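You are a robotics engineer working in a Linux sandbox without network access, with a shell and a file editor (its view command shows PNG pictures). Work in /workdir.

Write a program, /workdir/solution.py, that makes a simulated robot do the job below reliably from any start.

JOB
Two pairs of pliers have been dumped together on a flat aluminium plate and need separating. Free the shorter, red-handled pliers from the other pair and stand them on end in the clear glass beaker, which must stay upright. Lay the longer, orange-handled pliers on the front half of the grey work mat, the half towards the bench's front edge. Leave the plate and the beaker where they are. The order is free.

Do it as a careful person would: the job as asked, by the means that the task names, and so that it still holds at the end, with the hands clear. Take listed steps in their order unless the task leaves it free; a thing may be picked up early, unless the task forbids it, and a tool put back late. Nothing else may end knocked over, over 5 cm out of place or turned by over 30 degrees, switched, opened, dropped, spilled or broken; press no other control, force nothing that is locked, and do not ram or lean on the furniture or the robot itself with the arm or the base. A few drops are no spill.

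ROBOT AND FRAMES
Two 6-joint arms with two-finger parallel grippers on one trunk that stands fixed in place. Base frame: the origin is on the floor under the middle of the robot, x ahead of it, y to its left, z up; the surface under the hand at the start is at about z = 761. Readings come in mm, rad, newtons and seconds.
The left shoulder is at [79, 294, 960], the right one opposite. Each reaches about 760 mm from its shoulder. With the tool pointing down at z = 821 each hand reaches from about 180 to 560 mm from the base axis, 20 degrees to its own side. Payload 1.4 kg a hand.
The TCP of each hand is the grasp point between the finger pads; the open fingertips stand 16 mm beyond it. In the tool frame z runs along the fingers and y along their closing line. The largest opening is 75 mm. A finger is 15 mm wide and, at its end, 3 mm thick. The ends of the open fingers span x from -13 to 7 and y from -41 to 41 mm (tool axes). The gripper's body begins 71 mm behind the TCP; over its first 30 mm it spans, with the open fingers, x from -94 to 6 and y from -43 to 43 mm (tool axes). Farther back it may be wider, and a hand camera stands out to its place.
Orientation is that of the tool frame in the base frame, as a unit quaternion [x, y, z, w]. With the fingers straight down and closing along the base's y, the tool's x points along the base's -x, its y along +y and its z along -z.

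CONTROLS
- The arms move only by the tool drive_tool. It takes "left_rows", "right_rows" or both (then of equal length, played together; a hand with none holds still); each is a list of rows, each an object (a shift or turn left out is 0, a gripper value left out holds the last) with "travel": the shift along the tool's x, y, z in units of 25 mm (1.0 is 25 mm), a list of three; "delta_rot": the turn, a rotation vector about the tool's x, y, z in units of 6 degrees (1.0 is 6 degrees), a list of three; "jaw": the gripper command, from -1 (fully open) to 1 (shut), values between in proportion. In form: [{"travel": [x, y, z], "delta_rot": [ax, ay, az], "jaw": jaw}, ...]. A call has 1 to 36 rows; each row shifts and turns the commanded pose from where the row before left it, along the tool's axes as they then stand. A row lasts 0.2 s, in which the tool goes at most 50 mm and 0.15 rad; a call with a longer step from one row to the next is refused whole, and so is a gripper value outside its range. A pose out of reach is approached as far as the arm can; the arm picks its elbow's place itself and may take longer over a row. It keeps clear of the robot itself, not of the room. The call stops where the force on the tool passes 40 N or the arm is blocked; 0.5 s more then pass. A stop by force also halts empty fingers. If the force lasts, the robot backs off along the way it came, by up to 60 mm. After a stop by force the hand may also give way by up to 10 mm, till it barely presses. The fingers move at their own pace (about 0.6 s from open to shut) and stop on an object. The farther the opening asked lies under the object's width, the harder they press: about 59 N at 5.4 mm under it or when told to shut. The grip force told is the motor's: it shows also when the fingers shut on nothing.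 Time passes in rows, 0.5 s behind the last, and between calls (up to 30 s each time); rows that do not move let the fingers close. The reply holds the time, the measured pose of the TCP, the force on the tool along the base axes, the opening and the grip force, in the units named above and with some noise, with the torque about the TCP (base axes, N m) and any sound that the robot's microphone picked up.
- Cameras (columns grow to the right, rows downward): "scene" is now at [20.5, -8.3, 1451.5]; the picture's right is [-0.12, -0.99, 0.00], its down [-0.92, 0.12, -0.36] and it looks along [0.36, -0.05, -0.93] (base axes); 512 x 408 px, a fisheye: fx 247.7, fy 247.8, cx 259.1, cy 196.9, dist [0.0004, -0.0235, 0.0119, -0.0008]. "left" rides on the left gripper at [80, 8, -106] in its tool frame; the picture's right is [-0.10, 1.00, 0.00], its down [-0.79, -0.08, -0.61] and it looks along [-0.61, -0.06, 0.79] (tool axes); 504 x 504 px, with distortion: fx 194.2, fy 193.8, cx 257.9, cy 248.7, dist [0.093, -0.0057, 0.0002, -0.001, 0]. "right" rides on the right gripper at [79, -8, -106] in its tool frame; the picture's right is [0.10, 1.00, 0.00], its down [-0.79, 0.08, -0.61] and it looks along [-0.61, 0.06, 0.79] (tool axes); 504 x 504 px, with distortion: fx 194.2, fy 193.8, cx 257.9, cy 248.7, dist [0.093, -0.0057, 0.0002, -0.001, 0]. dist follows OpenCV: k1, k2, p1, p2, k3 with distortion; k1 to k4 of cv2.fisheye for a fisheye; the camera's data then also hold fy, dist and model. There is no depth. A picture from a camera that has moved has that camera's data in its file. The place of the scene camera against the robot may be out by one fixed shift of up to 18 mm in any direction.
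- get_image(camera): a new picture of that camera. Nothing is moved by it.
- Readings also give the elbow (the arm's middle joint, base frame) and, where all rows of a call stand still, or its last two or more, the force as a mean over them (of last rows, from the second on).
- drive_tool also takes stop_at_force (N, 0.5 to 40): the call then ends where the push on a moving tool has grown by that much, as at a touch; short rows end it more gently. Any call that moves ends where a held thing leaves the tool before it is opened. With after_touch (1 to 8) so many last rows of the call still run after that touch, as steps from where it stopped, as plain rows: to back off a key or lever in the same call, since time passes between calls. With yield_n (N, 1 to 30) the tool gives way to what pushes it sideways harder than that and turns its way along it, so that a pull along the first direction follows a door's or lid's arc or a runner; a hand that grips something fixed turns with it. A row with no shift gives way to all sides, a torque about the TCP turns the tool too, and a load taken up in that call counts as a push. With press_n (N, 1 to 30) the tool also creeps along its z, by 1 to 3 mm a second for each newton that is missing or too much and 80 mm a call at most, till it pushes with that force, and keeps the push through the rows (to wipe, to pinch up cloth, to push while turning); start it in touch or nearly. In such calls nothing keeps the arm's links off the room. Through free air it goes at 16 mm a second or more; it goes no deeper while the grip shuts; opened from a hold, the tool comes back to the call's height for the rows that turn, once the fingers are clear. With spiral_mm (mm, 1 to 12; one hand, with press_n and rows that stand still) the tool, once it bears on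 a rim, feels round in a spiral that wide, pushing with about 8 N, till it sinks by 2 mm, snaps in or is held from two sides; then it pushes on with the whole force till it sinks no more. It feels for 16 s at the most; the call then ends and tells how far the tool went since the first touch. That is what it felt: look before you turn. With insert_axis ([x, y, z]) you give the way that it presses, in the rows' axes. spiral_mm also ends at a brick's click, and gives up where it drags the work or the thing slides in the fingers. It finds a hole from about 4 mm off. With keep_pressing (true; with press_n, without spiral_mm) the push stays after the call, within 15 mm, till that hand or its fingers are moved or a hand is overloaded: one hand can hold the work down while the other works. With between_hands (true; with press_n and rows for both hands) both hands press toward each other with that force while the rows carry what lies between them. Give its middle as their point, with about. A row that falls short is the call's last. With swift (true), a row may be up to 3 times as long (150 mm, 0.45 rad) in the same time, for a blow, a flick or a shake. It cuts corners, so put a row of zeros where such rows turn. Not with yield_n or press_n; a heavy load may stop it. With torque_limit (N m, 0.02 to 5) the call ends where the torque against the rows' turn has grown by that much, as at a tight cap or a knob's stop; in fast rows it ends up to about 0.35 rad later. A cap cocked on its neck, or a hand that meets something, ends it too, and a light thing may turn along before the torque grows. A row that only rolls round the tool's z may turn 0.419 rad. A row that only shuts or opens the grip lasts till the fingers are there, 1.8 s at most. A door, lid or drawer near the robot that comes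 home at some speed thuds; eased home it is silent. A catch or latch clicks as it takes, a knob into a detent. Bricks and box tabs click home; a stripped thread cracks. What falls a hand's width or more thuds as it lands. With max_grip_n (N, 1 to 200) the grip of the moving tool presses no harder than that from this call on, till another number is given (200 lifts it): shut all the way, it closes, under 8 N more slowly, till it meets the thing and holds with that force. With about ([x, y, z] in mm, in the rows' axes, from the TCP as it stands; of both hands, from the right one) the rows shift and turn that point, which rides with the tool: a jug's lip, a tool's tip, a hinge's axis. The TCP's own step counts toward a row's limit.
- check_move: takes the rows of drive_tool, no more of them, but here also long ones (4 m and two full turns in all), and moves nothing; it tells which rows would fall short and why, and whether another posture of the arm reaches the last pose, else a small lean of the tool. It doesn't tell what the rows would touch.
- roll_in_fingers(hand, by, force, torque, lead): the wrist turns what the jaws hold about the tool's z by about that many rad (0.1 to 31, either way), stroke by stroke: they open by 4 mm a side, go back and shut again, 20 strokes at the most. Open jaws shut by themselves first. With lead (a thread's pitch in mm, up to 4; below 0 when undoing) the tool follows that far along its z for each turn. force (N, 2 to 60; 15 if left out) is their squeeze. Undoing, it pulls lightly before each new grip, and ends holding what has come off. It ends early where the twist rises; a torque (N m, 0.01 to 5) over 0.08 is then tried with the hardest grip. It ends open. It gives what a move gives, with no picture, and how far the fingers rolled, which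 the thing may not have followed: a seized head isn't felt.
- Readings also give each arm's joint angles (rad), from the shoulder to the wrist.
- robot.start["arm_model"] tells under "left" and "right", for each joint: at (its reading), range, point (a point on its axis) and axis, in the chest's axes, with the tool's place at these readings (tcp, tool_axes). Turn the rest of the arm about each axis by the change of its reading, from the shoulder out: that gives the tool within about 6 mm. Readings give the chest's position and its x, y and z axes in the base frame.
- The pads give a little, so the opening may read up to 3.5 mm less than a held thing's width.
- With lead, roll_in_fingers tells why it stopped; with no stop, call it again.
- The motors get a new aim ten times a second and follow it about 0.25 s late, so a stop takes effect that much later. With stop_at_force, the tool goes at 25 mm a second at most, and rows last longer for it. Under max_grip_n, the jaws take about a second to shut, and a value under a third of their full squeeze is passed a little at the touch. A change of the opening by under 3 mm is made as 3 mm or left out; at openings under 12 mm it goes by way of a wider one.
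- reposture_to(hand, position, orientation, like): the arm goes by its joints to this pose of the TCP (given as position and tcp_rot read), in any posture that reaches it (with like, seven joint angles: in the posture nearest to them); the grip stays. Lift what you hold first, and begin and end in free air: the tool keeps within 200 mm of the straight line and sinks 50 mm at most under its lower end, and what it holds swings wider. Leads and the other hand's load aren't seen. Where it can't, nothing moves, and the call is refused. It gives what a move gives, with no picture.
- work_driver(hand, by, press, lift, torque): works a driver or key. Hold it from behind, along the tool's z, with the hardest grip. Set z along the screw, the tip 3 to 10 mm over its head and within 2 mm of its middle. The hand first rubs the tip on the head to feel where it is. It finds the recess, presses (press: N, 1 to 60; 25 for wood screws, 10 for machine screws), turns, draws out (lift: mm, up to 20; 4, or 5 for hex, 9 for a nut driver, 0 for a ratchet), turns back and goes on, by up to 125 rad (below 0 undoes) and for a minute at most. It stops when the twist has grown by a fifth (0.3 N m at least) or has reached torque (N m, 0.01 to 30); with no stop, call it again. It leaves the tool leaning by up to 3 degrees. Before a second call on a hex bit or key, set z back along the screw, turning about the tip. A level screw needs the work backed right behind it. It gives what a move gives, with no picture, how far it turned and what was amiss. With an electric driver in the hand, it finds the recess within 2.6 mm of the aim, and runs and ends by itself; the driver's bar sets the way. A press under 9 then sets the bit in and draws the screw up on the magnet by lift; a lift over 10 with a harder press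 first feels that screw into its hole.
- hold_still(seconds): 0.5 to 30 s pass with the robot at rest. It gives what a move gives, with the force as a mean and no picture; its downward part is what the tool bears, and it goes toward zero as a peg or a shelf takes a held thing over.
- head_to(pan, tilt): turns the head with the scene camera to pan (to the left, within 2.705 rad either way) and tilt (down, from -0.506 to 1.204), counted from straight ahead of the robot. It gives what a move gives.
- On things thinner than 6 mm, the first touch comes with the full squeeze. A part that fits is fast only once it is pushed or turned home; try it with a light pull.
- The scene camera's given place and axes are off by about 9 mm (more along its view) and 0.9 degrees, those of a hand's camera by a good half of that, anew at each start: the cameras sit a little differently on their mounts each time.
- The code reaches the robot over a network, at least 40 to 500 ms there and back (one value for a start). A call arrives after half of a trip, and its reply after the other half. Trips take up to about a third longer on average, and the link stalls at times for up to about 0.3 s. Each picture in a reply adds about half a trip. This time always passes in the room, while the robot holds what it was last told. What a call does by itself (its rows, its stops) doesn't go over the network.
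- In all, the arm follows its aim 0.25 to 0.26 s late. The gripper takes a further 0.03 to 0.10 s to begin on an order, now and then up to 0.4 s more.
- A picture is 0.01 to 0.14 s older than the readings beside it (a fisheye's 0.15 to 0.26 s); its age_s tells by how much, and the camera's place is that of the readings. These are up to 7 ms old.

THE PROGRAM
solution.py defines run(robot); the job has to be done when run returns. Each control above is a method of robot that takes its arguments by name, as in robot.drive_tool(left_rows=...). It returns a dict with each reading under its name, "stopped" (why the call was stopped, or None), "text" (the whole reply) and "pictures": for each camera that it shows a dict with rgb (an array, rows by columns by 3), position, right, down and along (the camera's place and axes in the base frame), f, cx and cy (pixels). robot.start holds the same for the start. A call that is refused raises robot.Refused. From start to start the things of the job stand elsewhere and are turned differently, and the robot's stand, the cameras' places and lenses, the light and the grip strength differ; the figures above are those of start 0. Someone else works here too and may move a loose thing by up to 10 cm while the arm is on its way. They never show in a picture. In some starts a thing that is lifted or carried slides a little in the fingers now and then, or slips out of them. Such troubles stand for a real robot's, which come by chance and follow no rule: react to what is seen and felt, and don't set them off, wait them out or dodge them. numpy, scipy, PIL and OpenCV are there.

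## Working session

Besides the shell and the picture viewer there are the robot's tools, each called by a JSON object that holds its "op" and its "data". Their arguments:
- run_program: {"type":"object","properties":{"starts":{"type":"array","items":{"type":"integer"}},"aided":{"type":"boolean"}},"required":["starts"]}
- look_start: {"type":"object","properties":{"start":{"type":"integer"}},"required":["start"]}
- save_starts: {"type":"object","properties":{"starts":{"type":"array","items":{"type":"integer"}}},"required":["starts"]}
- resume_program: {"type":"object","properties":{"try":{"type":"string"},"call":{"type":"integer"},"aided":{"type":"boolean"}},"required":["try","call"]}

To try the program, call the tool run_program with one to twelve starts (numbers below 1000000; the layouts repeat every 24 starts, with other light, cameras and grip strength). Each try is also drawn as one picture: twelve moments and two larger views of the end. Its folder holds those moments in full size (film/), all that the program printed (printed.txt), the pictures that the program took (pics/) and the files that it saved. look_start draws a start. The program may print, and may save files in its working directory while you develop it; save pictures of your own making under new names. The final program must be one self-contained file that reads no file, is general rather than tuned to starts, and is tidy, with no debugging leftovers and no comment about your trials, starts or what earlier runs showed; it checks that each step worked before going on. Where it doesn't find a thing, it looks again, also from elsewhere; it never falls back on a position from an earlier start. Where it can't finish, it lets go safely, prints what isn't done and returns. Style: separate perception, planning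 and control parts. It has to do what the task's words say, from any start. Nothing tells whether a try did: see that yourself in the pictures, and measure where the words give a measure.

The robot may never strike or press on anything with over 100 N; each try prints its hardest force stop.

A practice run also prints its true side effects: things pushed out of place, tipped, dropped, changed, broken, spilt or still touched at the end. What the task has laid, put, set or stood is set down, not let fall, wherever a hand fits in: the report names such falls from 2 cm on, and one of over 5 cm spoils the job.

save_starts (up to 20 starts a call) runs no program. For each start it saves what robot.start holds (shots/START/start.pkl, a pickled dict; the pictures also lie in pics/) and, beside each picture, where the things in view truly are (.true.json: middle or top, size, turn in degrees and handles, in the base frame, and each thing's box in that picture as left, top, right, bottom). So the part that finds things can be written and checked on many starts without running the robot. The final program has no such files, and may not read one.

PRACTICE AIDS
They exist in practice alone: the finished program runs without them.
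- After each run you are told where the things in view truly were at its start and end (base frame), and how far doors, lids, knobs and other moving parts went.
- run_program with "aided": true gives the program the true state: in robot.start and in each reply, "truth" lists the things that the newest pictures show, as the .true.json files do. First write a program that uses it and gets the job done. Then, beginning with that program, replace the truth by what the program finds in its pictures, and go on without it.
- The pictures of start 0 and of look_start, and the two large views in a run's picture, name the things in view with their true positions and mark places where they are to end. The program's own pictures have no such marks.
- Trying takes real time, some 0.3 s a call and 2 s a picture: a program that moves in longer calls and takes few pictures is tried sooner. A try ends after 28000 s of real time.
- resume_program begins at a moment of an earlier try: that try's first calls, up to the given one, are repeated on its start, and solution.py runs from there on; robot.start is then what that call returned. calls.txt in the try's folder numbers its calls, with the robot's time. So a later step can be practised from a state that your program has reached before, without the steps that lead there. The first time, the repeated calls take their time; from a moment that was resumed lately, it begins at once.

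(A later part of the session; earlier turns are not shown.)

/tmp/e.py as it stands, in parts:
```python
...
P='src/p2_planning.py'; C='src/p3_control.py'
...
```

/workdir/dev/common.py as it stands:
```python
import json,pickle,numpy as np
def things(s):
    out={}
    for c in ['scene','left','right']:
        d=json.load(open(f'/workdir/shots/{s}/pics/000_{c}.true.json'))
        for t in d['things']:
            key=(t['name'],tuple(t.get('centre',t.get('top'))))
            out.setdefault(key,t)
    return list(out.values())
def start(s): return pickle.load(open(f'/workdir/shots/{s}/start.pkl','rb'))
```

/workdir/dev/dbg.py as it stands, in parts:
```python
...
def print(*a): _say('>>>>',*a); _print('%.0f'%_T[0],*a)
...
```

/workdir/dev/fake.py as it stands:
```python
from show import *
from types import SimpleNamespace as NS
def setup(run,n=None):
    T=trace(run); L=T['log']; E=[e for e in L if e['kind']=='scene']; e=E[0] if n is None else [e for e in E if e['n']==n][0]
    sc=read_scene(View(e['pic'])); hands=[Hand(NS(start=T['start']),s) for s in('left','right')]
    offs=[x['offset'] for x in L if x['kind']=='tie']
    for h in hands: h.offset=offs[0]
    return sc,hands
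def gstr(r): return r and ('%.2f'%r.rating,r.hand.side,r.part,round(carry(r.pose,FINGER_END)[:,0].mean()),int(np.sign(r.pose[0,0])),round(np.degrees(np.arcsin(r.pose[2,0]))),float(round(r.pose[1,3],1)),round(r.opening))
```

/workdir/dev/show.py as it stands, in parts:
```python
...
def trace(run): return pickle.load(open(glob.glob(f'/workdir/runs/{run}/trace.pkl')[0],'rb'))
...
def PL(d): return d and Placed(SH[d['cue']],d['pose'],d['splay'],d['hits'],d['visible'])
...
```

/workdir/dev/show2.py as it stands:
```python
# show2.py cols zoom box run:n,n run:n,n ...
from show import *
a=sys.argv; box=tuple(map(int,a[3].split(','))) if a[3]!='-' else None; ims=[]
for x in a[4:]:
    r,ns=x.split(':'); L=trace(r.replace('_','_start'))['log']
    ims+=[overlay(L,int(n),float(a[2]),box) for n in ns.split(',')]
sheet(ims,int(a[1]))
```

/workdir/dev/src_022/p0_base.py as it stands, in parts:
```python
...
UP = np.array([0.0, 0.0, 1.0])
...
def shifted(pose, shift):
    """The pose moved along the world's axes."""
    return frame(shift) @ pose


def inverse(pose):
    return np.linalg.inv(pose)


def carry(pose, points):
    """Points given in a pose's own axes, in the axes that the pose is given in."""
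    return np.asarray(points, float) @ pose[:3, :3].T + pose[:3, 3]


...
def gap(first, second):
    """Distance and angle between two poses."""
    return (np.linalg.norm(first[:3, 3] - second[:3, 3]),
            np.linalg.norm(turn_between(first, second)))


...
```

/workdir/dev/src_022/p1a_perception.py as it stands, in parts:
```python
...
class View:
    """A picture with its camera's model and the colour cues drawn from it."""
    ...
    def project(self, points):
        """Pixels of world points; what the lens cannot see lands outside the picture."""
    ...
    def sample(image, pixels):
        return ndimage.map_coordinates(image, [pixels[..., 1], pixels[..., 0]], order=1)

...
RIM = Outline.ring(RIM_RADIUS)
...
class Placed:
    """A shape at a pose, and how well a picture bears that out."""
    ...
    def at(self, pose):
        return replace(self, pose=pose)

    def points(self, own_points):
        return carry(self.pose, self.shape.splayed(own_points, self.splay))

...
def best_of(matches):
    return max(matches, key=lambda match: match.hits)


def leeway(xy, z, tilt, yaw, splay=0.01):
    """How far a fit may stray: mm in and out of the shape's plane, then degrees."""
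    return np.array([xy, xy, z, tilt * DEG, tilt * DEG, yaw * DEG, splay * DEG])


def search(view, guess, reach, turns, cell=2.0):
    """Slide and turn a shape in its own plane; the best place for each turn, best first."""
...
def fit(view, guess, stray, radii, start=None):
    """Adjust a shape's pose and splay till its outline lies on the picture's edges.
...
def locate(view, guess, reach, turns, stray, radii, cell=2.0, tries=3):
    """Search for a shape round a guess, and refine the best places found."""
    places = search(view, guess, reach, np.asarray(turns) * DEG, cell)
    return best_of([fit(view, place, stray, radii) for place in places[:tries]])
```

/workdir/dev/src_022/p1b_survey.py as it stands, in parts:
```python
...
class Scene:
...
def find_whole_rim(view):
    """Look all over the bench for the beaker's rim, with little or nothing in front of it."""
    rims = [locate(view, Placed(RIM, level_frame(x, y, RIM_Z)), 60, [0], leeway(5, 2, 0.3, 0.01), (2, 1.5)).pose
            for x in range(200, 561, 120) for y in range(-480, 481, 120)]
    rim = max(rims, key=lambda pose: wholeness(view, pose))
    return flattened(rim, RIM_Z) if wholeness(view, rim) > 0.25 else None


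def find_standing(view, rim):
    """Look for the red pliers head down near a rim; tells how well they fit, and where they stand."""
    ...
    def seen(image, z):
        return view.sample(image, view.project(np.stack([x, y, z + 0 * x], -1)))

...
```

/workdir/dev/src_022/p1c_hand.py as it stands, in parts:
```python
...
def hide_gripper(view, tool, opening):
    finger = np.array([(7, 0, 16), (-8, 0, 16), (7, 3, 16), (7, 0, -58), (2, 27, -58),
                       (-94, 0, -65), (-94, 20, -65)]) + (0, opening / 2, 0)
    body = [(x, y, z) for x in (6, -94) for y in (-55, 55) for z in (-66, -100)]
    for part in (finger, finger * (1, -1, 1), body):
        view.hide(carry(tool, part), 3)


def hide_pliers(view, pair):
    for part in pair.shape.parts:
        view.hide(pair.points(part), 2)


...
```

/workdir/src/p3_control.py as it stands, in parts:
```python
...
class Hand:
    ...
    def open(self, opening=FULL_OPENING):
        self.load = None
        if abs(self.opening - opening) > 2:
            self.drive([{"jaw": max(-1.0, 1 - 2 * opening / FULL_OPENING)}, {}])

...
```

View /workdir/dev/a.png

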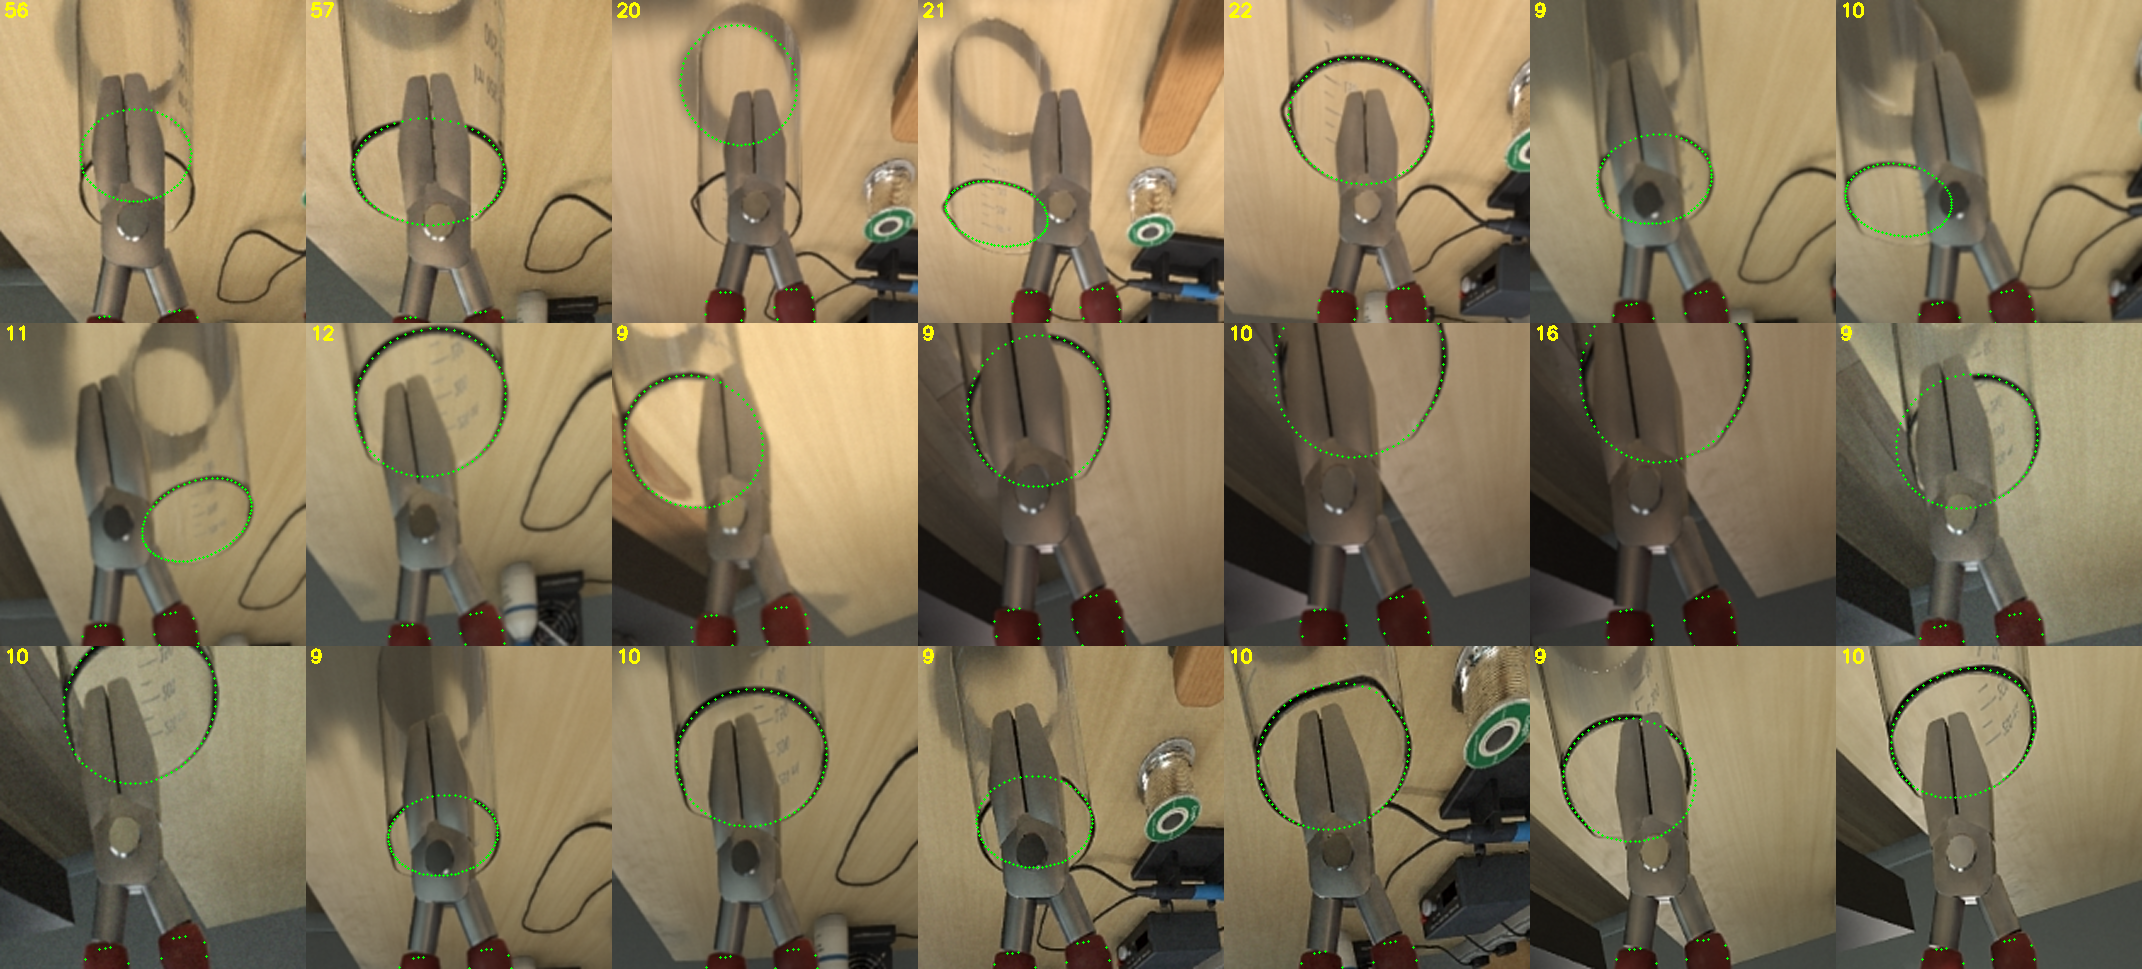

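```bash
cd /workdir/dev; cat load.py; cat > rimdata.py <<'E'
from show import *
import pickle
out=[]
for f in sorted(glob.glob('/workdir/runs/0[12][0-9]_*/trace.pkl')):
    run=f.split('/')[-2]
    if run<'015': continue
    L=pickle.load(open(f,'rb'))['log']; seq=[]
    def flush():
        # reference: offset after the last-look tie
        global seq
        ref=[s for s in seq if s['reach']==18 and s['after'] is not None]
        for s in seq:
            s['ref']=ref[0]['after'] if ref else None; out.append(s)
        seq=[]
    off=None
    for i,e in enumerate(L):
        if e['kind']=='scene': flush()
        if e['kind']=='rim':
            E=[x for x in L if x['n']==e['n']]; lk=[x for x in E if x['kind']=='look'][0]; h=[x for x in E if x['kind']=='held'][0]; t=[x for x in E if x['kind']=='tie']
            seq.append(dict(run=run,n=e['n'],pic=e['pic'],pose=e['pose'],rim=e['rim'],reach=e['reach'],tool=lk['tool'],reading=lk['reading'],opening=lk['opening'],held=h['m'],before=lk['tool'][:3,3]-lk['reading'][:3,3],after=t[0]['offset'] if t else None,m=e['m']))
    flush()
pickle.dump(out,open('rims.pkl','wb')); print(len(out))
E
python rimdata.py; nproc
```

```text
import pickle,glob,numpy as np
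np.set_printoptions(precision=1,suppress=True,linewidth=200)
exec(''.join(open(f).read() for f in sorted(glob.glob('/workdir/src/p*.py'))))
def truth(r):
    t=r['truth']; return {x['name']:x for x in (t['things'] if isinstance(t,dict) else t)}
def toolpose(r,h): return frame(r[h+'_position'],Rotation.from_quat(r[h+'_tcp_rot']).as_matrix())
def logs(pat): 
    for f in sorted(glob.glob(f'/workdir/runs/{pat}/log.pkl')): yield f.split('/')[-2],pickle.load(open(f,'rb'))
def draw(v,items,zoom=1,box=None):
    im=v.rgb if box is None else v.rgb[box[1]:box[3],box[0]:box[2]]; o=np.array(box[:2] if box else (0,0))
    im=cv2.resize(im,None,fx=zoom,fy=zoom,interpolation=cv2.INTER_CUBIC)
    for sh,pose in items:
        for p in (v.project(carry(pose,sh.outline(carry(inverse(pose),v.eye))[0]))-o+.5)*zoom-.5: cv2.circle(im,tuple(int(a) for a in np.round(p)),0 if zoom<2 else 1,(0,255,0),-1)
    return im
def sheet(ims,cols,out='/workdir/dev/a.png'):
    from PIL import Image
    h=max(i.shape[0] for i in ims); w=max(i.shape[1] for i in ims)
    ims=[np.pad(i,((0,h-i.shape[0]),(0,w-i.shape[1]),(0,0))) for i in ims]; ims+=[ims[0]*0]*(-len(ims)%cols)
    Image.fromarray(np.vstack([np.hstack(ims[i:i+cols]) for i in range(0,len(ims),cols)])).save(out)
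def ypr(T): return Rotation.from_matrix(T[:3,:3]).as_euler('ZYX',degrees=True)
from common import things
def beaker_xy(s):
    T={t['name']:t for t in things(s%24)}
    return np.array(T['beaker']['top'][:2]) if 'beaker' in T else np.array(T['lab beaker']['centre'][:2]) if 'lab beaker' in T else np.array([np.nan]*2)
def plate_c(s): return np.array([t for t in things(s%24) if t['name'].startswith('alum')][0]['centre'])
def num(n): return int(n.split('start')[1])
def parked(lg):
    r=lg['log'][0][1]; return r['pictures']['scene'] if 'pictures' in r else r['pic']
171
2
```

```bash
cd /workdir/dev; cat > t61.py <<'E'
from show import *
import pickle,sys
D=pickle.load(open('rims.pkl','rb'))
def view_of(s):
    v=View(s['pic']); v.pose=s['pose']; hide_gripper(v,s['tool'],s['opening']); hide_pliers(v,PL(s['held'])); return v
def ink(v,m):
    px=v.project(m.points(RIM.points)); return (v.sample(v.line,px)*v.sample(v.open,px)).sum()
res=[]
for s in D:
    if s['reach']==9: continue
    v=view_of(s); rim=s['rim']; reach=s['reach']; guess=Placed(RIM,rim); ms=[]
    for rise in np.linspace(-reach,reach,1+2*int(reach/9))*.8:
        st=search(v,guess.at(shifted(rim,rise*UP)),reach,[0],1.5)[0]
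        ms.append(fit(v,guess,leeway(reach/2,reach/3,2.5,.01),(7,4,3,2,2),st.pose))
    def err(m):
        if s['ref'] is None: return np.full(3,np.nan)
        return (rim@inverse(m.pose)@s['tool'])[:3,3]-s['reading'][:3,3]-s['ref']
    a=best_of(ms); b=max(ms,key=lambda m:ink(v,m))
    res.append((s,a,b))
    if reach==40 or b.hits<32: print(s['run'],s['n'],reach,'| hits %d/%d ink %.0f'%(a.hits,a.visible,ink(v,a)),err(a),'| %d/%d ink %.0f'%(b.hits,b.visible,ink(v,b)),err(b),' prior',s['before']-s['ref'] if s['ref'] is not None else '')
E
python t61.py | sed -E 's/ +/ /g; s/_start/_/'
```

```text
015_16 9 40 | hits 53/52 ink 49 [nan nan nan] | 53/52 ink 49 [nan nan nan] prior 
015_2 9 40 | hits 52/56 ink 44 [nan nan nan] | 52/56 ink 44 [nan nan nan] prior 
015_3 9 40 | hits 38/42 ink 34 [nan nan nan] | 37/42 ink 34 [nan nan nan] prior 
015_4 9 40 | hits 32/32 ink 29 [nan nan nan] | 32/32 ink 30 [nan nan nan] prior 
016_12 9 40 | hits 42/42 ink 35 [nan nan nan] | 41/41 ink 35 [nan nan nan] prior 
016_17 9 40 | hits 20/20 ink 15 [nan nan nan] | 19/19 ink 15 [nan nan nan] prior 
016_17 11 40 | hits 20/19 ink 14 [nan nan nan] | 19/18 ink 15 [nan nan nan] prior 
016_17 13 40 | hits 23/23 ink 19 [nan nan nan] | 23/23 ink 19 [nan nan nan] prior 
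016_17 15 40 | hits 21/21 ink 16 [nan nan nan] | 21/21 ink 16 [nan nan nan] prior 
016_17 17 40 | hits 23/22 ink 18 [nan nan nan] | 23/22 ink 18 [nan nan nan] prior 
016_17 19 40 | hits 23/22 ink 18 [nan nan nan] | 22/22 ink 19 [nan nan nan] prior 
016_17 21 40 | hits 25/25 ink 20 [nan nan nan] | 25/25 ink 20 [nan nan nan] prior 
016_22 9 40 | hits 38/41 ink 35 [nan nan nan] | 38/41 ink 35 [nan nan nan] prior 
016_5 9 40 | hits 40/39 ink 38 [nan nan nan] | 40/39 ink 38 [nan nan nan] prior 
016_7 9 40 | hits 52/51 ink 49 [nan nan nan] | 52/51 ink 49 [nan nan nan] prior 
017_11 55 40 | hits 20/20 ink 18 [ 2.3 6.9 -1.7] | 20/20 ink 18 [ 2.3 6.9 -1.7] prior [-1.3 16.3 9.7]
017_11 56 18 | hits 25/35 ink 22 [0. 0. 0.] | 25/35 ink 22 [ 0. -0. 0.] prior [ 2.3 6.9 -1.7]
018_11 34 40 | hits 30/30 ink 27 [7.5 6.6 0.9] | 30/30 ink 27 [7.2 6.6 0.9] prior [5.4 9.3 0.6]
018_6 38 40 | hits 35/34 ink 33 [ 3.1 2.7 -0.7] | 35/34 ink 33 [ 3.1 2.7 -0.7] prior [0.3 2.3 1.6]
019_10 9 40 | hits 38/36 ink 37 [ 6.1 0.2 -0.7] | 38/36 ink 37 [ 6.1 0.2 -0.7] prior [8.4 7.4 2. ]
019_13 9 40 | hits 22/19 ink 22 [-3.5 13.6 2.7] | 21/19 ink 22 [-3.1 14. 2.8] prior [-8.2 -6.2 18.1]
019_14 9 40 | hits 33/35 ink 33 [ 1.2 9. -1.4] | 33/35 ink 33 [ 1.2 9. -1.4] prior [-0.2 2.8 7.7]
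019_18 9 40 | hits 41/41 ink 41 [ 3.3 -0.6 2. ] | 41/41 ink 41 [ 3.3 -0.6 2. ] prior [-2.9 9.2 4.6]
019_19 24 40 | hits 35/34 ink 34 [ 2.9 -0.6 1.8] | 35/34 ink 34 [ 2.9 -0.6 1.8] prior [ 1.2 -1.5 6.2]
019_20 9 40 | hits 27/33 ink 23 [ 7.5 -1.6 0.8] | 26/33 ink 23 [ 7.4 -1.3 0.9] prior [-0.9 3. 5.7]
019_6 9 40 | hits 32/36 ink 32 [ 2.9 5.7 -1.7] | 32/36 ink 32 [ 2.9 5.7 -1.7] prior [-0.3 5.7 1. ]
019_8 14 40 | hits 25/24 ink 20 [-2.4 -3.3 -3.1] | 25/24 ink 20 [-2.4 -3.3 -3.1] prior [-4.2 -4.8 15.6]
020_0 9 40 | hits 27/26 ink 24 [-1.2 0.6 -3.2] | 27/26 ink 24 [-1.2 0.6 -3.2] prior [ 4.4 2.8 23.4]
020_1 9 40 | hits 34/32 ink 31 [ 4.5 1.6 -0.5] | 34/32 ink 31 [ 4.5 1.7 -0.5] prior [ 2.7 13.2 4.4]
020_11 31 40 | hits 48/53 ink 44 [2.6 1.9 0.3] | 48/53 ink 44 [2.6 1.9 0.3] prior [ 1.1 5. -0.9]
020_17 9 40 | hits 18/17 ink 17 [1.7 1. 0.6] | 18/17 ink 17 [1.7 1. 0.6] prior [ 3.8 23.3 -10.5]
020_21 9 40 | hits 30/29 ink 29 [-1.5 6.5 2.7] | 30/29 ink 29 [-1.5 6.4 2.7] prior [-9. -0.7 8.3]
020_23 15 40 | hits 22/20 ink 19 [ 1.2 -0.1 -4.9] | 22/21 ink 20 [ 1.2 0.3 -4.5] prior [2.5 2.7 1. ]
020_9 9 40 | hits 29/29 ink 24 [0.7 5.1 0.5] | 29/29 ink 24 [0.7 5.1 0.5] prior [-8.7 6. 8.8]
021_24 20 40 | hits 14/51 ink 7 [-6.1 5.4 53.6] | 14/13 ink 14 [-9.4 15.2 2. ] prior [ -9.7 -13.3 26.4]
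021_24 21 40 | hits 30/41 ink 26 [-11.8 10.4 4.6] | 30/41 ink 26 [-11.8 10.4 4.6] prior [ -9.7 -13.3 26.4]
021_25 9 40 | hits 30/27 ink 26 [nan nan nan] | 28/27 ink 26 [nan nan nan] prior 
021_25 10 18 | hits 17/24 ink 14 [nan nan nan] | 15/26 ink 14 [nan nan nan] prior 
021_25 12 40 | hits 29/25 ink 26 [nan nan nan] | 29/27 ink 26 [nan nan nan] prior 
021_25 13 18 | hits 16/26 ink 15 [nan nan nan] | 16/26 ink 15 [nan nan nan] prior 
021_25 15 40 | hits 33/31 ink 30 [5. 8.2 0. ] | 33/31 ink 31 [ 4.8 8.4 -0.1] prior [ 0.8 16.2 3. ]
021_25 16 18 | hits 22/24 ink 19 [0. 0. 0.] | 22/24 ink 19 [0. 0. 0.] prior [5. 8.2 0. ]
021_26 9 40 | hits 53/53 ink 50 [ 3.5 -1.1 0.8] | 53/53 ink 50 [ 3.5 -1.1 0.8] prior [-1.4 9.2 5.8]
021_27 9 40 | hits 28/28 ink 26 [ 4.6 -5.4 -5.2] | 28/28 ink 26 [ 4.6 -5.4 -5.2] prior [-7.3 12.1 5.1]
021_28 9 40 | hits 22/20 ink 19 [ 4. 13.9 3.7] | 22/20 ink 20 [2.8 9.1 0.7] prior [-1. -0.5 13.7]
021_29 9 40 | hits 25/24 ink 23 [ -6. -2. -10.5] | 25/24 ink 23 [ -6. -2. -10.5] prior [ 0.3 -0.3 9. ]
021_30 14 40 | hits 26/26 ink 20 [ 2.7 5.6 -0.2] | 26/27 ink 20 [ 2.6 5.4 -0.2] prior [-3.9 1.1 4. ]
021_31 26 40 | hits 30/32 ink 26 [7. 1.7 2.8] | 30/32 ink 26 [7.4 1.5 3.2] prior [10.9 2.1 19.2]
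021_32 9 40 | hits 33/32 ink 31 [-2.8 6.1 3.8] | 33/32 ink 31 [-2.8 6. 3.8] prior [-12. -5.1 14. ]
021_33 9 40 | hits 27/27 ink 23 [-0.9 -3.1 -5.4] | 27/27 ink 23 [-0.9 -3.1 -5.4] prior [-4.6 -0.8 9.6]
021_34 9 40 | hits 48/51 ink 46 [ 7.4 -3.2 -0.3] | 48/51 ink 46 [ 7.4 -3.2 -0.3] prior [9.7 7.1 2.1]
021_35 9 40 | hits 30/30 ink 29 [ 0.7 10.5 0. ] | 30/30 ink 29 [ 0.7 10.5 0. ] prior [0.6 7.9 1.6]
022_36 9 40 | hits 26/27 ink 26 [-2.2 4.3 2.1] | 26/27 ink 26 [-2.2 4.3 2.1] prior [-6.5 -2.9 11.3]
022_37 9 40 | hits 17/17 ink 16 [-2.4 11.2 -2.4] | 17/17 ink 16 [-2.5 11.5 -2.1] prior [-5.9 1.6 18.6]
022_37 10 40 | hits 25/39 ink 23 [-3.1 21.2 11. ] | 25/39 ink 23 [-3.1 21.2 11. ] prior [-5.9 1.6 18.6]
022_37 11 40 | hits 30/44 ink 26 [ 2.6 7.8 -2.9] | 30/44 ink 26 [ 2.6 7.8 -2.9] prior [-5.9 1.6 18.6]
022_38 9 40 | hits 27/26 ink 26 [ 1.6 15.6 0.3] | 27/26 ink 26 [ 1.6 15.6 0.3] prior [-2.5 6.2 6.7]
022_39 29 40 | hits 26/24 ink 22 [ 2.3 -4.8 -1.5] | 26/24 ink 22 [ 2.3 -4.7 -1.5] prior [-3.1 0.9 13. ]
022_40 9 40 | hits 49/48 ink 47 [ 3.8 -1.7 0.2] | 48/49 ink 48 [ 3.7 -1.6 0.1] prior [3.8 9.3 2.2]
022_41 9 40 | hits 49/54 ink 46 [-0.5 0.2 0.2] | 49/54 ink 46 [-0.5 0.2 0.2] prior [ 7.2 22.6 -2.3]
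022_42 9 40 | hits 26/28 ink 25 [ 7.2 -10.5 -7.3] | 26/28 ink 25 [ 7.2 -10.5 -7.3] prior [-0.4 9. 4.9]
022_43 9 40 | hits 40/39 ink 39 [ 2.2 -0.8 3. ] | 40/39 ink 39 [ 2.2 -0.8 3. ] prior [ 0.2 -3. 11.7]
022_44 9 40 | hits 23/30 ink 20 [nan nan nan] | 23/30 ink 20 [nan nan nan] prior 
022_45 9 40 | hits 23/22 ink 22 [-1.6 -1.6 -1.5] | 23/22 ink 22 [-1.5 -1.8 -1.6] prior [-10.7 -5.9 14.9]
022_46 9 40 | hits 27/35 ink 24 [ 2.9 -7.1 -12.6] | 25/33 ink 24 [-0.1 -3.8 -9.3] prior [ 8.9 4.6 10. ]
022_46 10 18 | hits 28/30 ink 27 [0. 0. 0.] | 28/30 ink 27 [0. 0. 0.] prior [ 2.9 -7.1 -12.6]
022_47 9 40 | hits 31/29 ink 23 [ 5.7 -3.5 -3.8] | 31/29 ink 23 [ 6.3 -3.4 -3.5] prior [-1. 6.8 -1.4]
023_32 56 40 | hits 22/25 ink 12 [-6.7 13.3 22.3] | 21/20 ink 21 [-1.8 3.9 -1.2] prior [ -9.9 -11.2 18.2]
023_40 9 40 | hits 37/33 ink 35 [nan nan nan] | 37/33 ink 35 [nan nan nan] prior 
023_41 9 40 | hits 34/34 ink 28 [nan nan nan] | 33/33 ink 29 [nan nan nan] prior 
023_46 9 40 | hits 26/26 ink 23 [-0.5 -0.8 0.4] | 26/26 ink 23 [-0.5 -0.8 0.4] prior [ 2.8 -4.8 7.8]
```

```bash
cd /workdir; grep -l "held FAILED" runs/0{15,16,17,18,19,20,21,22,23}_*/trace.txt; python - <<'E'
import glob,re,numpy as np
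L=[]
for f in sorted(glob.glob('runs/02[0-2]_*/trace.txt')+glob.glob('runs/019_*/trace.txt')):
    on=False; row=[]
    for l in open(f):
        if 'STAND' in l: on=True; row=[]
        if on and 'move to' in l:
            v=[float(x) for x in re.findall(r'-?\d+\.?\d*',l.split('left')[1].split(']')[0])]; row.append(np.linalg.norm(v))
        if on and 'touch' in l:
            on=False; L.append(row[-4:]+[float(re.search(r'lowest z ([\d.]+)',l).group(1))])
L=np.array(L); print(len(L),L.max(0).round(1),L.min(0).round(1),np.median(L,0).round(1))
E
cd dev; for r in 023_start40 023_start41 022_start44 023_start46; do grep -E "SCENE|DROP" ../runs/$r/trace.txt | sed -E 's/ +/ /g' | cut -c1-170 | head -5; done
```

```text
runs/017_start11/trace.txt
runs/017_start17/trace.txt
runs/018_start11/trace.txt
runs/018_start17/trace.txt
runs/018_start6/trace.txt
runs/019_start10/trace.txt
runs/019_start13/trace.txt
runs/019_start14/trace.txt
runs/019_start18/trace.txt
runs/019_start19/trace.txt
runs/019_start20/trace.txt
runs/019_start6/trace.txt
runs/019_start8/trace.txt
runs/020_start0/trace.txt
runs/020_start1/trace.txt
runs/020_start11/trace.txt
runs/020_start15/trace.txt
runs/020_start17/trace.txt
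runs/020_start21/trace.txt
runs/020_start23/trace.txt
runs/020_start9/trace.txt
runs/021_start24/trace.txt
runs/021_start25/trace.txt
runs/021_start26/trace.txt
runs/021_start27/trace.txt
runs/021_start28/trace.txt
runs/021_start29/trace.txt
runs/021_start30/trace.txt
runs/021_start31/trace.txt
runs/021_start32/trace.txt
runs/021_start33/trace.txt
runs/021_start34/trace.txt
runs/021_start35/trace.txt
runs/022_start36/trace.txt
runs/022_start37/trace.txt
runs/022_start38/trace.txt
runs/022_start39/trace.txt
runs/022_start40/trace.txt
runs/022_start41/trace.txt
runs/022_start42/trace.txt
runs/022_start43/trace.txt
runs/022_start44/trace.txt
runs/022_start45/trace.txt
runs/022_start46/trace.txt
runs/022_start47/trace.txt
runs/023_start26/trace.txt
runs/023_start27/trace.txt
runs/023_start32/trace.txt
runs/023_start40/trace.txt
runs/023_start41/trace.txt
runs/023_start45/trace.txt
runs/023_start46/trace.txt
runs/023_start47/trace.txt
 8.0 #3 SCENE plate [418.4 39.3] rim [ 445.1 -154.6] stands False {'orange': [421, 80, 775, -89, 0, 79], 'red': [430, 80, 787, -91, 1, 94]}
 55.1 DROP red [ 443.9 -104.7 1017.9] 0
 59.8 DROP at [ 442.6 -110.1 991.7]
 72.1 #10 SCENE plate [418. 39.4] rim [ 445.8 -183.8] stands False {'orange': [425, 80, 775, -91, 0, 94], 'red': [447, -177, 770, 76, 13, 77]}
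 79.7 #11 SCENE plate [418.2 39.1] rim [ 445.7 -183.9] stands False {'orange': [425, 80, 775, -91, 0, 94], 'red': [447, -177, 770, 76, 13, 77]}
 8.0 #3 SCENE plate [359.1 123.7] rim [ 340.7 -273.5] stands False {'orange': [362, 164, 775, -90, 0, 79], 'red': [371, 165, 787, -91, 1, 94]}
 44.9 DROP red [ 335.8 -237.8 988.1] 0
 48.1 DROP at [ 334.7 -225. 1005.6]
 60.4 #10 SCENE plate [359.1 123.6] rim [ 340.3 -273. ] stands False {'orange': [366, 164, 776, -92, 0, 94], 'red': [240, -213, 769, 10, 0, 94]}
 66.3 #11 SCENE plate [359.1 123.5] rim [ 340.3 -273. ] stands False {'orange': [366, 164, 776, -92, 0, 94], 'red': [240, -213, 769, 10, 0, 94]}
 8.3 #3 SCENE plate [388.3 25.4] rim [ 308. -193.2] stands False {'orange': [390, 65, 776, -89, 0, 66], 'red': [398, 65, 787, -91, 1, 94]}
 71.2 #10 SCENE plate [388.7 25.6] rim [ 308. -193.] stands False {'orange': [393, 66, 775, -91, 0, 94], 'red': [513, -310, 769, 99, 0, 89]}
 77.0 #11 SCENE plate [388.8 25.6] rim [ 308.1 -193. ] stands False {'orange': [393, 66, 776, -91, 0, 94], 'red': [513, -311, 769, 99, 0, 89]}
 82.7 #12 SCENE plate [388.7 25.8] rim [ 308. -192.9] stands False {'orange': [393, 66, 775, -91, 0, 94], 'red': [513, -310, 769, 99, 0, 89]}
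 88.6 #13 SCENE plate [388.8 25.5] rim [ 308.2 -193.2] stands False {'orange': [393, 66, 776, -91, 0, 94], 'red': [513, -311, 769, 99, 0, 89]}
 9.0 #3 SCENE plate [439.1 40.9] rim [ 348.6 -195.2] stands False {'orange': [442, 81, 776, -91, 0, 80], 'red': [451, 82, 788, -92, 1, 94]}
 68.2 DROP red [ 352. -195.7 1013.1] 0
 73.4 DROP at [ 351.4 -187.1 993.8]
 92.4 #11 SCENE plate [438.8 41.4] rim [ 349.1 -194.9] stands True {'orange': [444, 82, 775, -92, 0, 94]}
165.5 DROP orange [592.6 288.1 796.3] 0Traceback (most recent call last):
  File "<stdin>", line 10, in <module>
AttributeError: 'NoneType' object has no attribute 'group'
```

```bash
cd /workdir; grep -h -B1 -A1 "held FAILED" runs/022_start3[67]/trace.txt | cut -c1-150; python - <<'E'
import glob,re,numpy as np
L=[]
for f in sorted(glob.glob('runs/02[0-2]_*/trace.txt')+glob.glob('runs/019_*/trace.txt')):
    on=False; row=[]; nxt=False
    for l in open(f):
        if nxt:
            nxt=False
            if 'FAILED' in l: print(f,l[:120])
        if 'STAND' in l: on=True; row=[]
        if 'SCENE' in l: on=False
        if on and 'move to' in l:
            v=[float(x) for x in re.findall(r'-?\d+\.?\d*',l.split('left')[1].split(']')[0])]; row.append(np.linalg.norm(v))
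        if on and 'touch' in l:
            on=False; nxt=True; L.append(row[-4:]+[float(re.search(r'lowest z ([\d.]+)',l).group(1))])
L=np.array(L); print(len(L),L.max(0).round(1),L.min(0).round(1),np.median(L,0).round(1))
E
cd dev; python show2.py 3 2.6 190,100,420,290 023_40:10 023_41:10 022_44:10
```

```text
 34.2   #8 held 54/65 change [ 0.1 -0.2  0.1] [-0.  -0.3 -0.1] grip at [ 7.6  0.2 12.2] splay -0.0
 34.2   #8 held FAILED 11/24 change [ 7.7 -8.1 -9.7] [ 5.5 25.7 -0.2] grip at [-17.5   4.8  30.6] splay -0.2
 34.2   #8 ground 98/117
--
 36.3   #8 held 52/63 change [0.4 0.5 0.1] [ 2.8 -0.4 -0.3] grip at [ 6.6 -0.9 11.1] splay 0.3
 36.3   #8 held FAILED 0/10 change [16.  4.  0.] [0. 0. 0.] grip at [-9.3 -7.7 23.3] splay 0.0
 36.3   #8 ground 92/120
38 [  5.1   3.    4.6   5.1 771. ] [7.000e-01 6.000e-01 7.000e-01 5.000e-01 7.549e+02] [  2.    1.6   1.7   1.7 764.4]
```

View /workdir/dev/a.png

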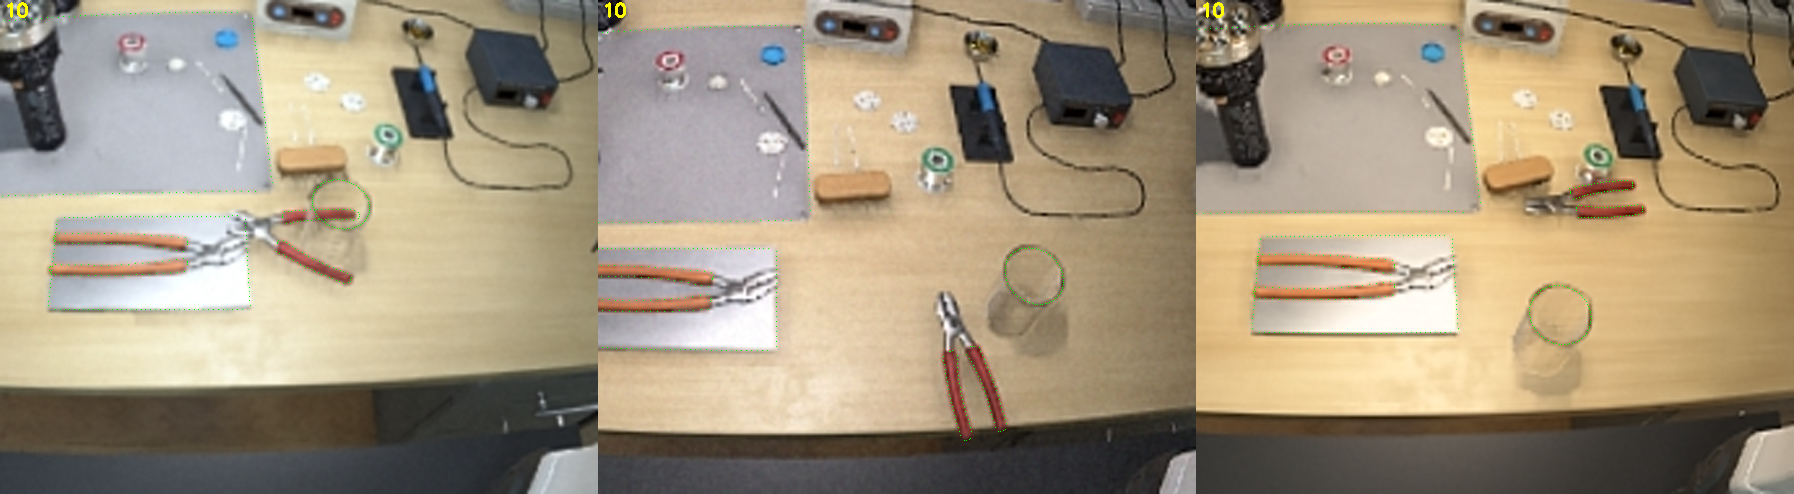

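```bash
cd /workdir/dev; cat slips.py; python slips.py | tail -50; cat t60.py
```

```text
import glob,re
n=0;out=[]
for f in sorted(glob.glob('/workdir/runs/0[12]*/trace.txt')):
    r=f.split('/')[-2]
    if r[:3] in('012','017','018'): continue
    t0=None; ph=''
    for l in open(f):
        m=re.match(r'\s*([\d.]+)\s+(.*)',l)
        if not m: continue
        t,s=float(m[1]),m[2]
        if s.startswith('shut'): t0=t; ph='lift'; n+=1
        if s.startswith(('STAND','LAY')): ph=s[:3]
        if s.startswith(('sweep','move')) and ph!='lift': ph+='.'
        if 'slipped out' in s: out.append((r,round(t-t0,1),ph,s.split()[3]))
print(n,'shuts',len(out),'slips')
print(sorted(o[1] for o in out))
for o in out:
    if o[2]!='lift': print(o)
220 shuts 40 slips
[2.2, 2.3, 2.4, 2.5, 2.7, 2.9, 2.9, 2.9, 3.0, 3.1, 3.3, 3.7, 3.8, 3.8, 3.9, 4.0, 4.1, 4.2, 4.2, 4.2, 4.3, 4.3, 4.3, 4.3, 4.3, 4.4, 4.4, 4.5, 4.6, 4.7, 5.0, 6.7, 6.9, 7.6, 10.5, 11.0, 15.4, 19.8, 69.1, 84.2]
('011_start4', 7.6, 'LAY', 'red')
('011_start4', 69.1, 'STA.....', 'red')
('011_start7', 84.2, 'LAY', 'red')
('019_start13', 15.4, 'LAY..', 'orange')
('020_start15', 11.0, 'STA', 'red')
('020_start23', 6.9, 'STA', 'red')
('021_start24', 6.7, 'LAY', 'red')
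('022_start44', 19.8, 'STA..', 'red')
('023_start32', 10.5, 'STA', 'red')
# why no grip: variants of the planner on hard places
from fake import *
import multiprocessing as mp, time
G=Planner.best_grip.__globals__
def anygrip(P,hands,p,clear,narrow,extra,hover=HOVER):
    best=-99
    for part in GRIP_DEPTH:
        old=GRIP_PLACES[p.shape,part]
        if extra and part=='handles': GRIP_PLACES[p.shape,part]=old+(((-22,1),(-36,1)) if p.shape is RED else ((-15,1),))
        gs=[g for g,c in grips_on(p,part)]; GRIP_PLACES[p.shape,part]=old
        tools=p.pose@np.array(gs)
        for h in hands:
            balls=hand_balls(p.at(inverse(gs[0])) if narrow else None)
            j,m=h.arm.solve(shifted(tools,-h.offset)); j2,m2=h.arm.solve(shifted(tools,hover*UP-h.offset))
            r=np.minimum(P.room(h,j,balls,P.everything),P.room(h,j2,balls,P.everything)); r[np.minimum(m,m2)<.01]=-99
            best=max(best,r.max())
    return best
def one(run):
    sc,hands=setup(run); res=[]; rng=np.random.default_rng(int(run.split('start')[1])); orange=sc.lying[ORANGE]
    for shape in (RED,ORANGE):
        k=0; sc.red_stands=shape is ORANGE; P=Planner(sc,hands)
        while k<40:
            if shape is RED: x,y=rng.uniform([200,-450],[sc.plate[0,3]+200,400])
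            else: x,y=sc.plate[:2,3]+rng.uniform([-100,-120],[260,330])
            p=Placed(shape,level_frame(x,y,769,rng.uniform(-np.pi,np.pi)))
            if not 4<P.everything.query(p.footprint)[0].min()<12 or (shape is RED and overlap(orange,p)): continue
            k+=1
            res.append((shape is RED,anygrip(P,hands,p,2,0,0),anygrip(P,hands,p,2,0,1),anygrip(P,hands,p,2,1,0),anygrip(P,hands,p,2,1,1),anygrip(P,hands,p,2,1,1,50)))
    return res
if __name__=='__main__':
    runs=['022_start%d'%s for s in (36,37,38,39,41,43,44,47)]
    with mp.Pool(2) as p: R=np.array(sum(p.map(one,runs),[]))
    for c in(1,0):
        r=R[R[:,0]==c,1:]
        for th in (2.7,-2,-6): print('red' if c else 'orange','clear',th,'none: base, extra, narrow, both, both+low hover',(r<th).mean(0).round(2).tolist())
```

```bash
cd /workdir/dev; cat > t62.py <<'E'
# standing test: evidence on true and false cases
from show import *
import multiprocessing as mp
def one(f):
    run=f.split('/')[-2]; L=pickle.load(open(f,'rb'))['log']; last=None; out=[]; seen=set()
    for e in L:
        if e['kind']!='scene' or not e['scene']: continue
        s=e['scene']; v=View(e['pic']); v.pose=e['pose']
        if last is None: last=s['rim']
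        if last is None: continue
        hits,place=find_standing(v,last)
        key=(s['stands'],tuple((place[:2,3]/15).round()))
        if hits>35 and key not in seen:
            seen.add(key); whole=find_whole_rim(v)
            m=locate(v,Placed(RIM,last),12,[0],leeway(5,2,.3,.01),(2,1.5))
            x,y=np.mgrid[-140:141:2,-140:141:2]; P=carry(last,np.stack([x,y,12+0*x],-1)); red=v.sample(v.red,v.project(P))>.2
            lying=[l['hits'] for l in s['lying'] if l['cue']=='red']
            out.append('%s #%d stands %d hits %d lying %s whole %s moved %.0f ring %d (%.0f) red off %.0f'%(run.replace('start',''),e['n'],s['stands'],hits,lying,None if whole is None else round(gap(whole,last)[0]),gap(place,last)[0],m.hits,gap(m.pose,last)[0],np.linalg.norm(np.median(P[red],0)[:2]-last[:2,3])))
        if s['rim'] is not None and not s['stands']: last=s['rim']
    return out
if __name__=='__main__':
    fs=sorted(glob.glob('/workdir/runs/02[0-3]_*/trace.pkl'))
    with mp.Pool(2) as p:
        for o in p.imap(one,fs):
            for l in o: print(l)
E
time python t62.py
```

```text
020_0 #14 stands 1 hits 40 lying [] whole 5 moved 0 ring 60 (5) red off 25
020_0 #23 stands 0 hits 40 lying [] whole 5 moved 0 ring 59 (5) red off 25
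020_1 #14 stands 1 hits 68 lying [] whole 1 moved 0 ring 68 (1) red off 24
020_11 #36 stands 1 hits 73 lying [] whole None moved 0 ring 54 (3) red off 26
020_17 #14 stands 1 hits 71 lying [] whole None moved 0 ring 48 (4) red off 16
020_21 #14 stands 1 hits 86 lying [] whole 2 moved 0 ring 56 (1) red off 21
020_23 #20 stands 1 hits 66 lying [] whole 1 moved 0 ring 66 (0) red off 34
020_9 #14 stands 1 hits 53 lying [] whole 2 moved 0 ring 66 (2) red off 24
021_24 #26 stands 1 hits 72 lying [] whole 4 moved 0 ring 54 (4) red off 17
021_25 #20 stands 1 hits 60 lying [] whole 4 moved 0 ring 65 (4) red off 21
021_26 #14 stands 1 hits 83 lying [] whole None moved 0 ring 63 (5) red off 28
021_27 #14 stands 1 hits 69 lying [] whole 3 moved 0 ring 69 (3) red off 21
021_28 #14 stands 1 hits 89 lying [] whole None moved 0 ring 47 (3) red off 17
021_29 #14 stands 1 hits 72 lying [] whole 1 moved 0 ring 68 (1) red off 27
021_30 #19 stands 1 hits 77 lying [] whole 0 moved 0 ring 66 (0) red off 24
021_31 #31 stands 1 hits 70 lying [] whole 1 moved 0 ring 63 (1) red off 30
021_32 #14 stands 1 hits 86 lying [] whole None moved 0 ring 49 (2) red off 19
021_33 #14 stands 1 hits 63 lying [] whole 2 moved 0 ring 63 (2) red off 17
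021_34 #14 stands 1 hits 85 lying [] whole None moved 0 ring 42 (12) red off 18
021_35 #14 stands 1 hits 71 lying [] whole 5 moved 0 ring 57 (5) red off 17
022_36 #14 stands 1 hits 77 lying [] whole 2 moved 0 ring 62 (1) red off 16
022_37 #16 stands 1 hits 74 lying [] whole None moved 0 ring 44 (1) red off 13
022_38 #14 stands 1 hits 80 lying [] whole 3 moved 0 ring 66 (3) red off 30
022_39 #34 stands 1 hits 89 lying [] whole None moved 0 ring 55 (2) red off 17
022_40 #14 stands 1 hits 58 lying [] whole 4 moved 0 ring 60 (4) red off 31
022_41 #14 stands 1 hits 68 lying [] whole 1 moved 0 ring 65 (1) red off 24
022_42 #14 stands 1 hits 68 lying [] whole 3 moved 0 ring 66 (4) red off 15
022_43 #14 stands 1 hits 45 lying [] whole None moved 0 ring 55 (5) red off 27
022_44 #10 stands 0 hits 75 lying [89] whole 0 moved 143 ring 70 (0) red off 143
022_45 #14 stands 1 hits 53 lying [] whole None moved 0 ring 60 (2) red off 24
022_46 #14 stands 1 hits 81 lying [] whole 2 moved 0 ring 67 (2) red off 23
022_47 #14 stands 1 hits 50 lying [] whole 2 moved 0 ring 61 (2) red off 15
023_26 #9 stands 0 hits 75 lying [92] whole 9 moved 114 ring 68 (9) red off 114
023_27 #9 stands 0 hits 76 lying [80] whole 1 moved 92 ring 66 (1) red off 92
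023_27 #30 stands 0 hits 76 lying [80] whole 1 moved 92 ring 66 (1) red off 92
023_32 #31 stands 0 hits 80 lying [85] whole 11 moved 113 ring 66 (11) red off 113
023_32 #61 stands 1 hits 70 lying [] whole None moved 83 ring 8 (4) red off 83
023_40 #10 stands 0 hits 65 lying [77] whole 29 moved 70 ring 35 (14) red off 70
023_41 #10 stands 0 hits 71 lying [94] whole 1 moved 142 ring 72 (1) red off 142
023_45 #9 stands 1 hits 81 lying [] whole 0 moved 52 ring 55 (0) red off 52
023_46 #11 stands 1 hits 82 lying [] whole 1 moved 0 ring 65 (1) red off 16
023_47 #15 stands 0 hits 67 lying [70] whole 5 moved 91 ring 66 (5) red off 91
real	1m15.676s
user	2m20.082s
sys	0m2.142s
```

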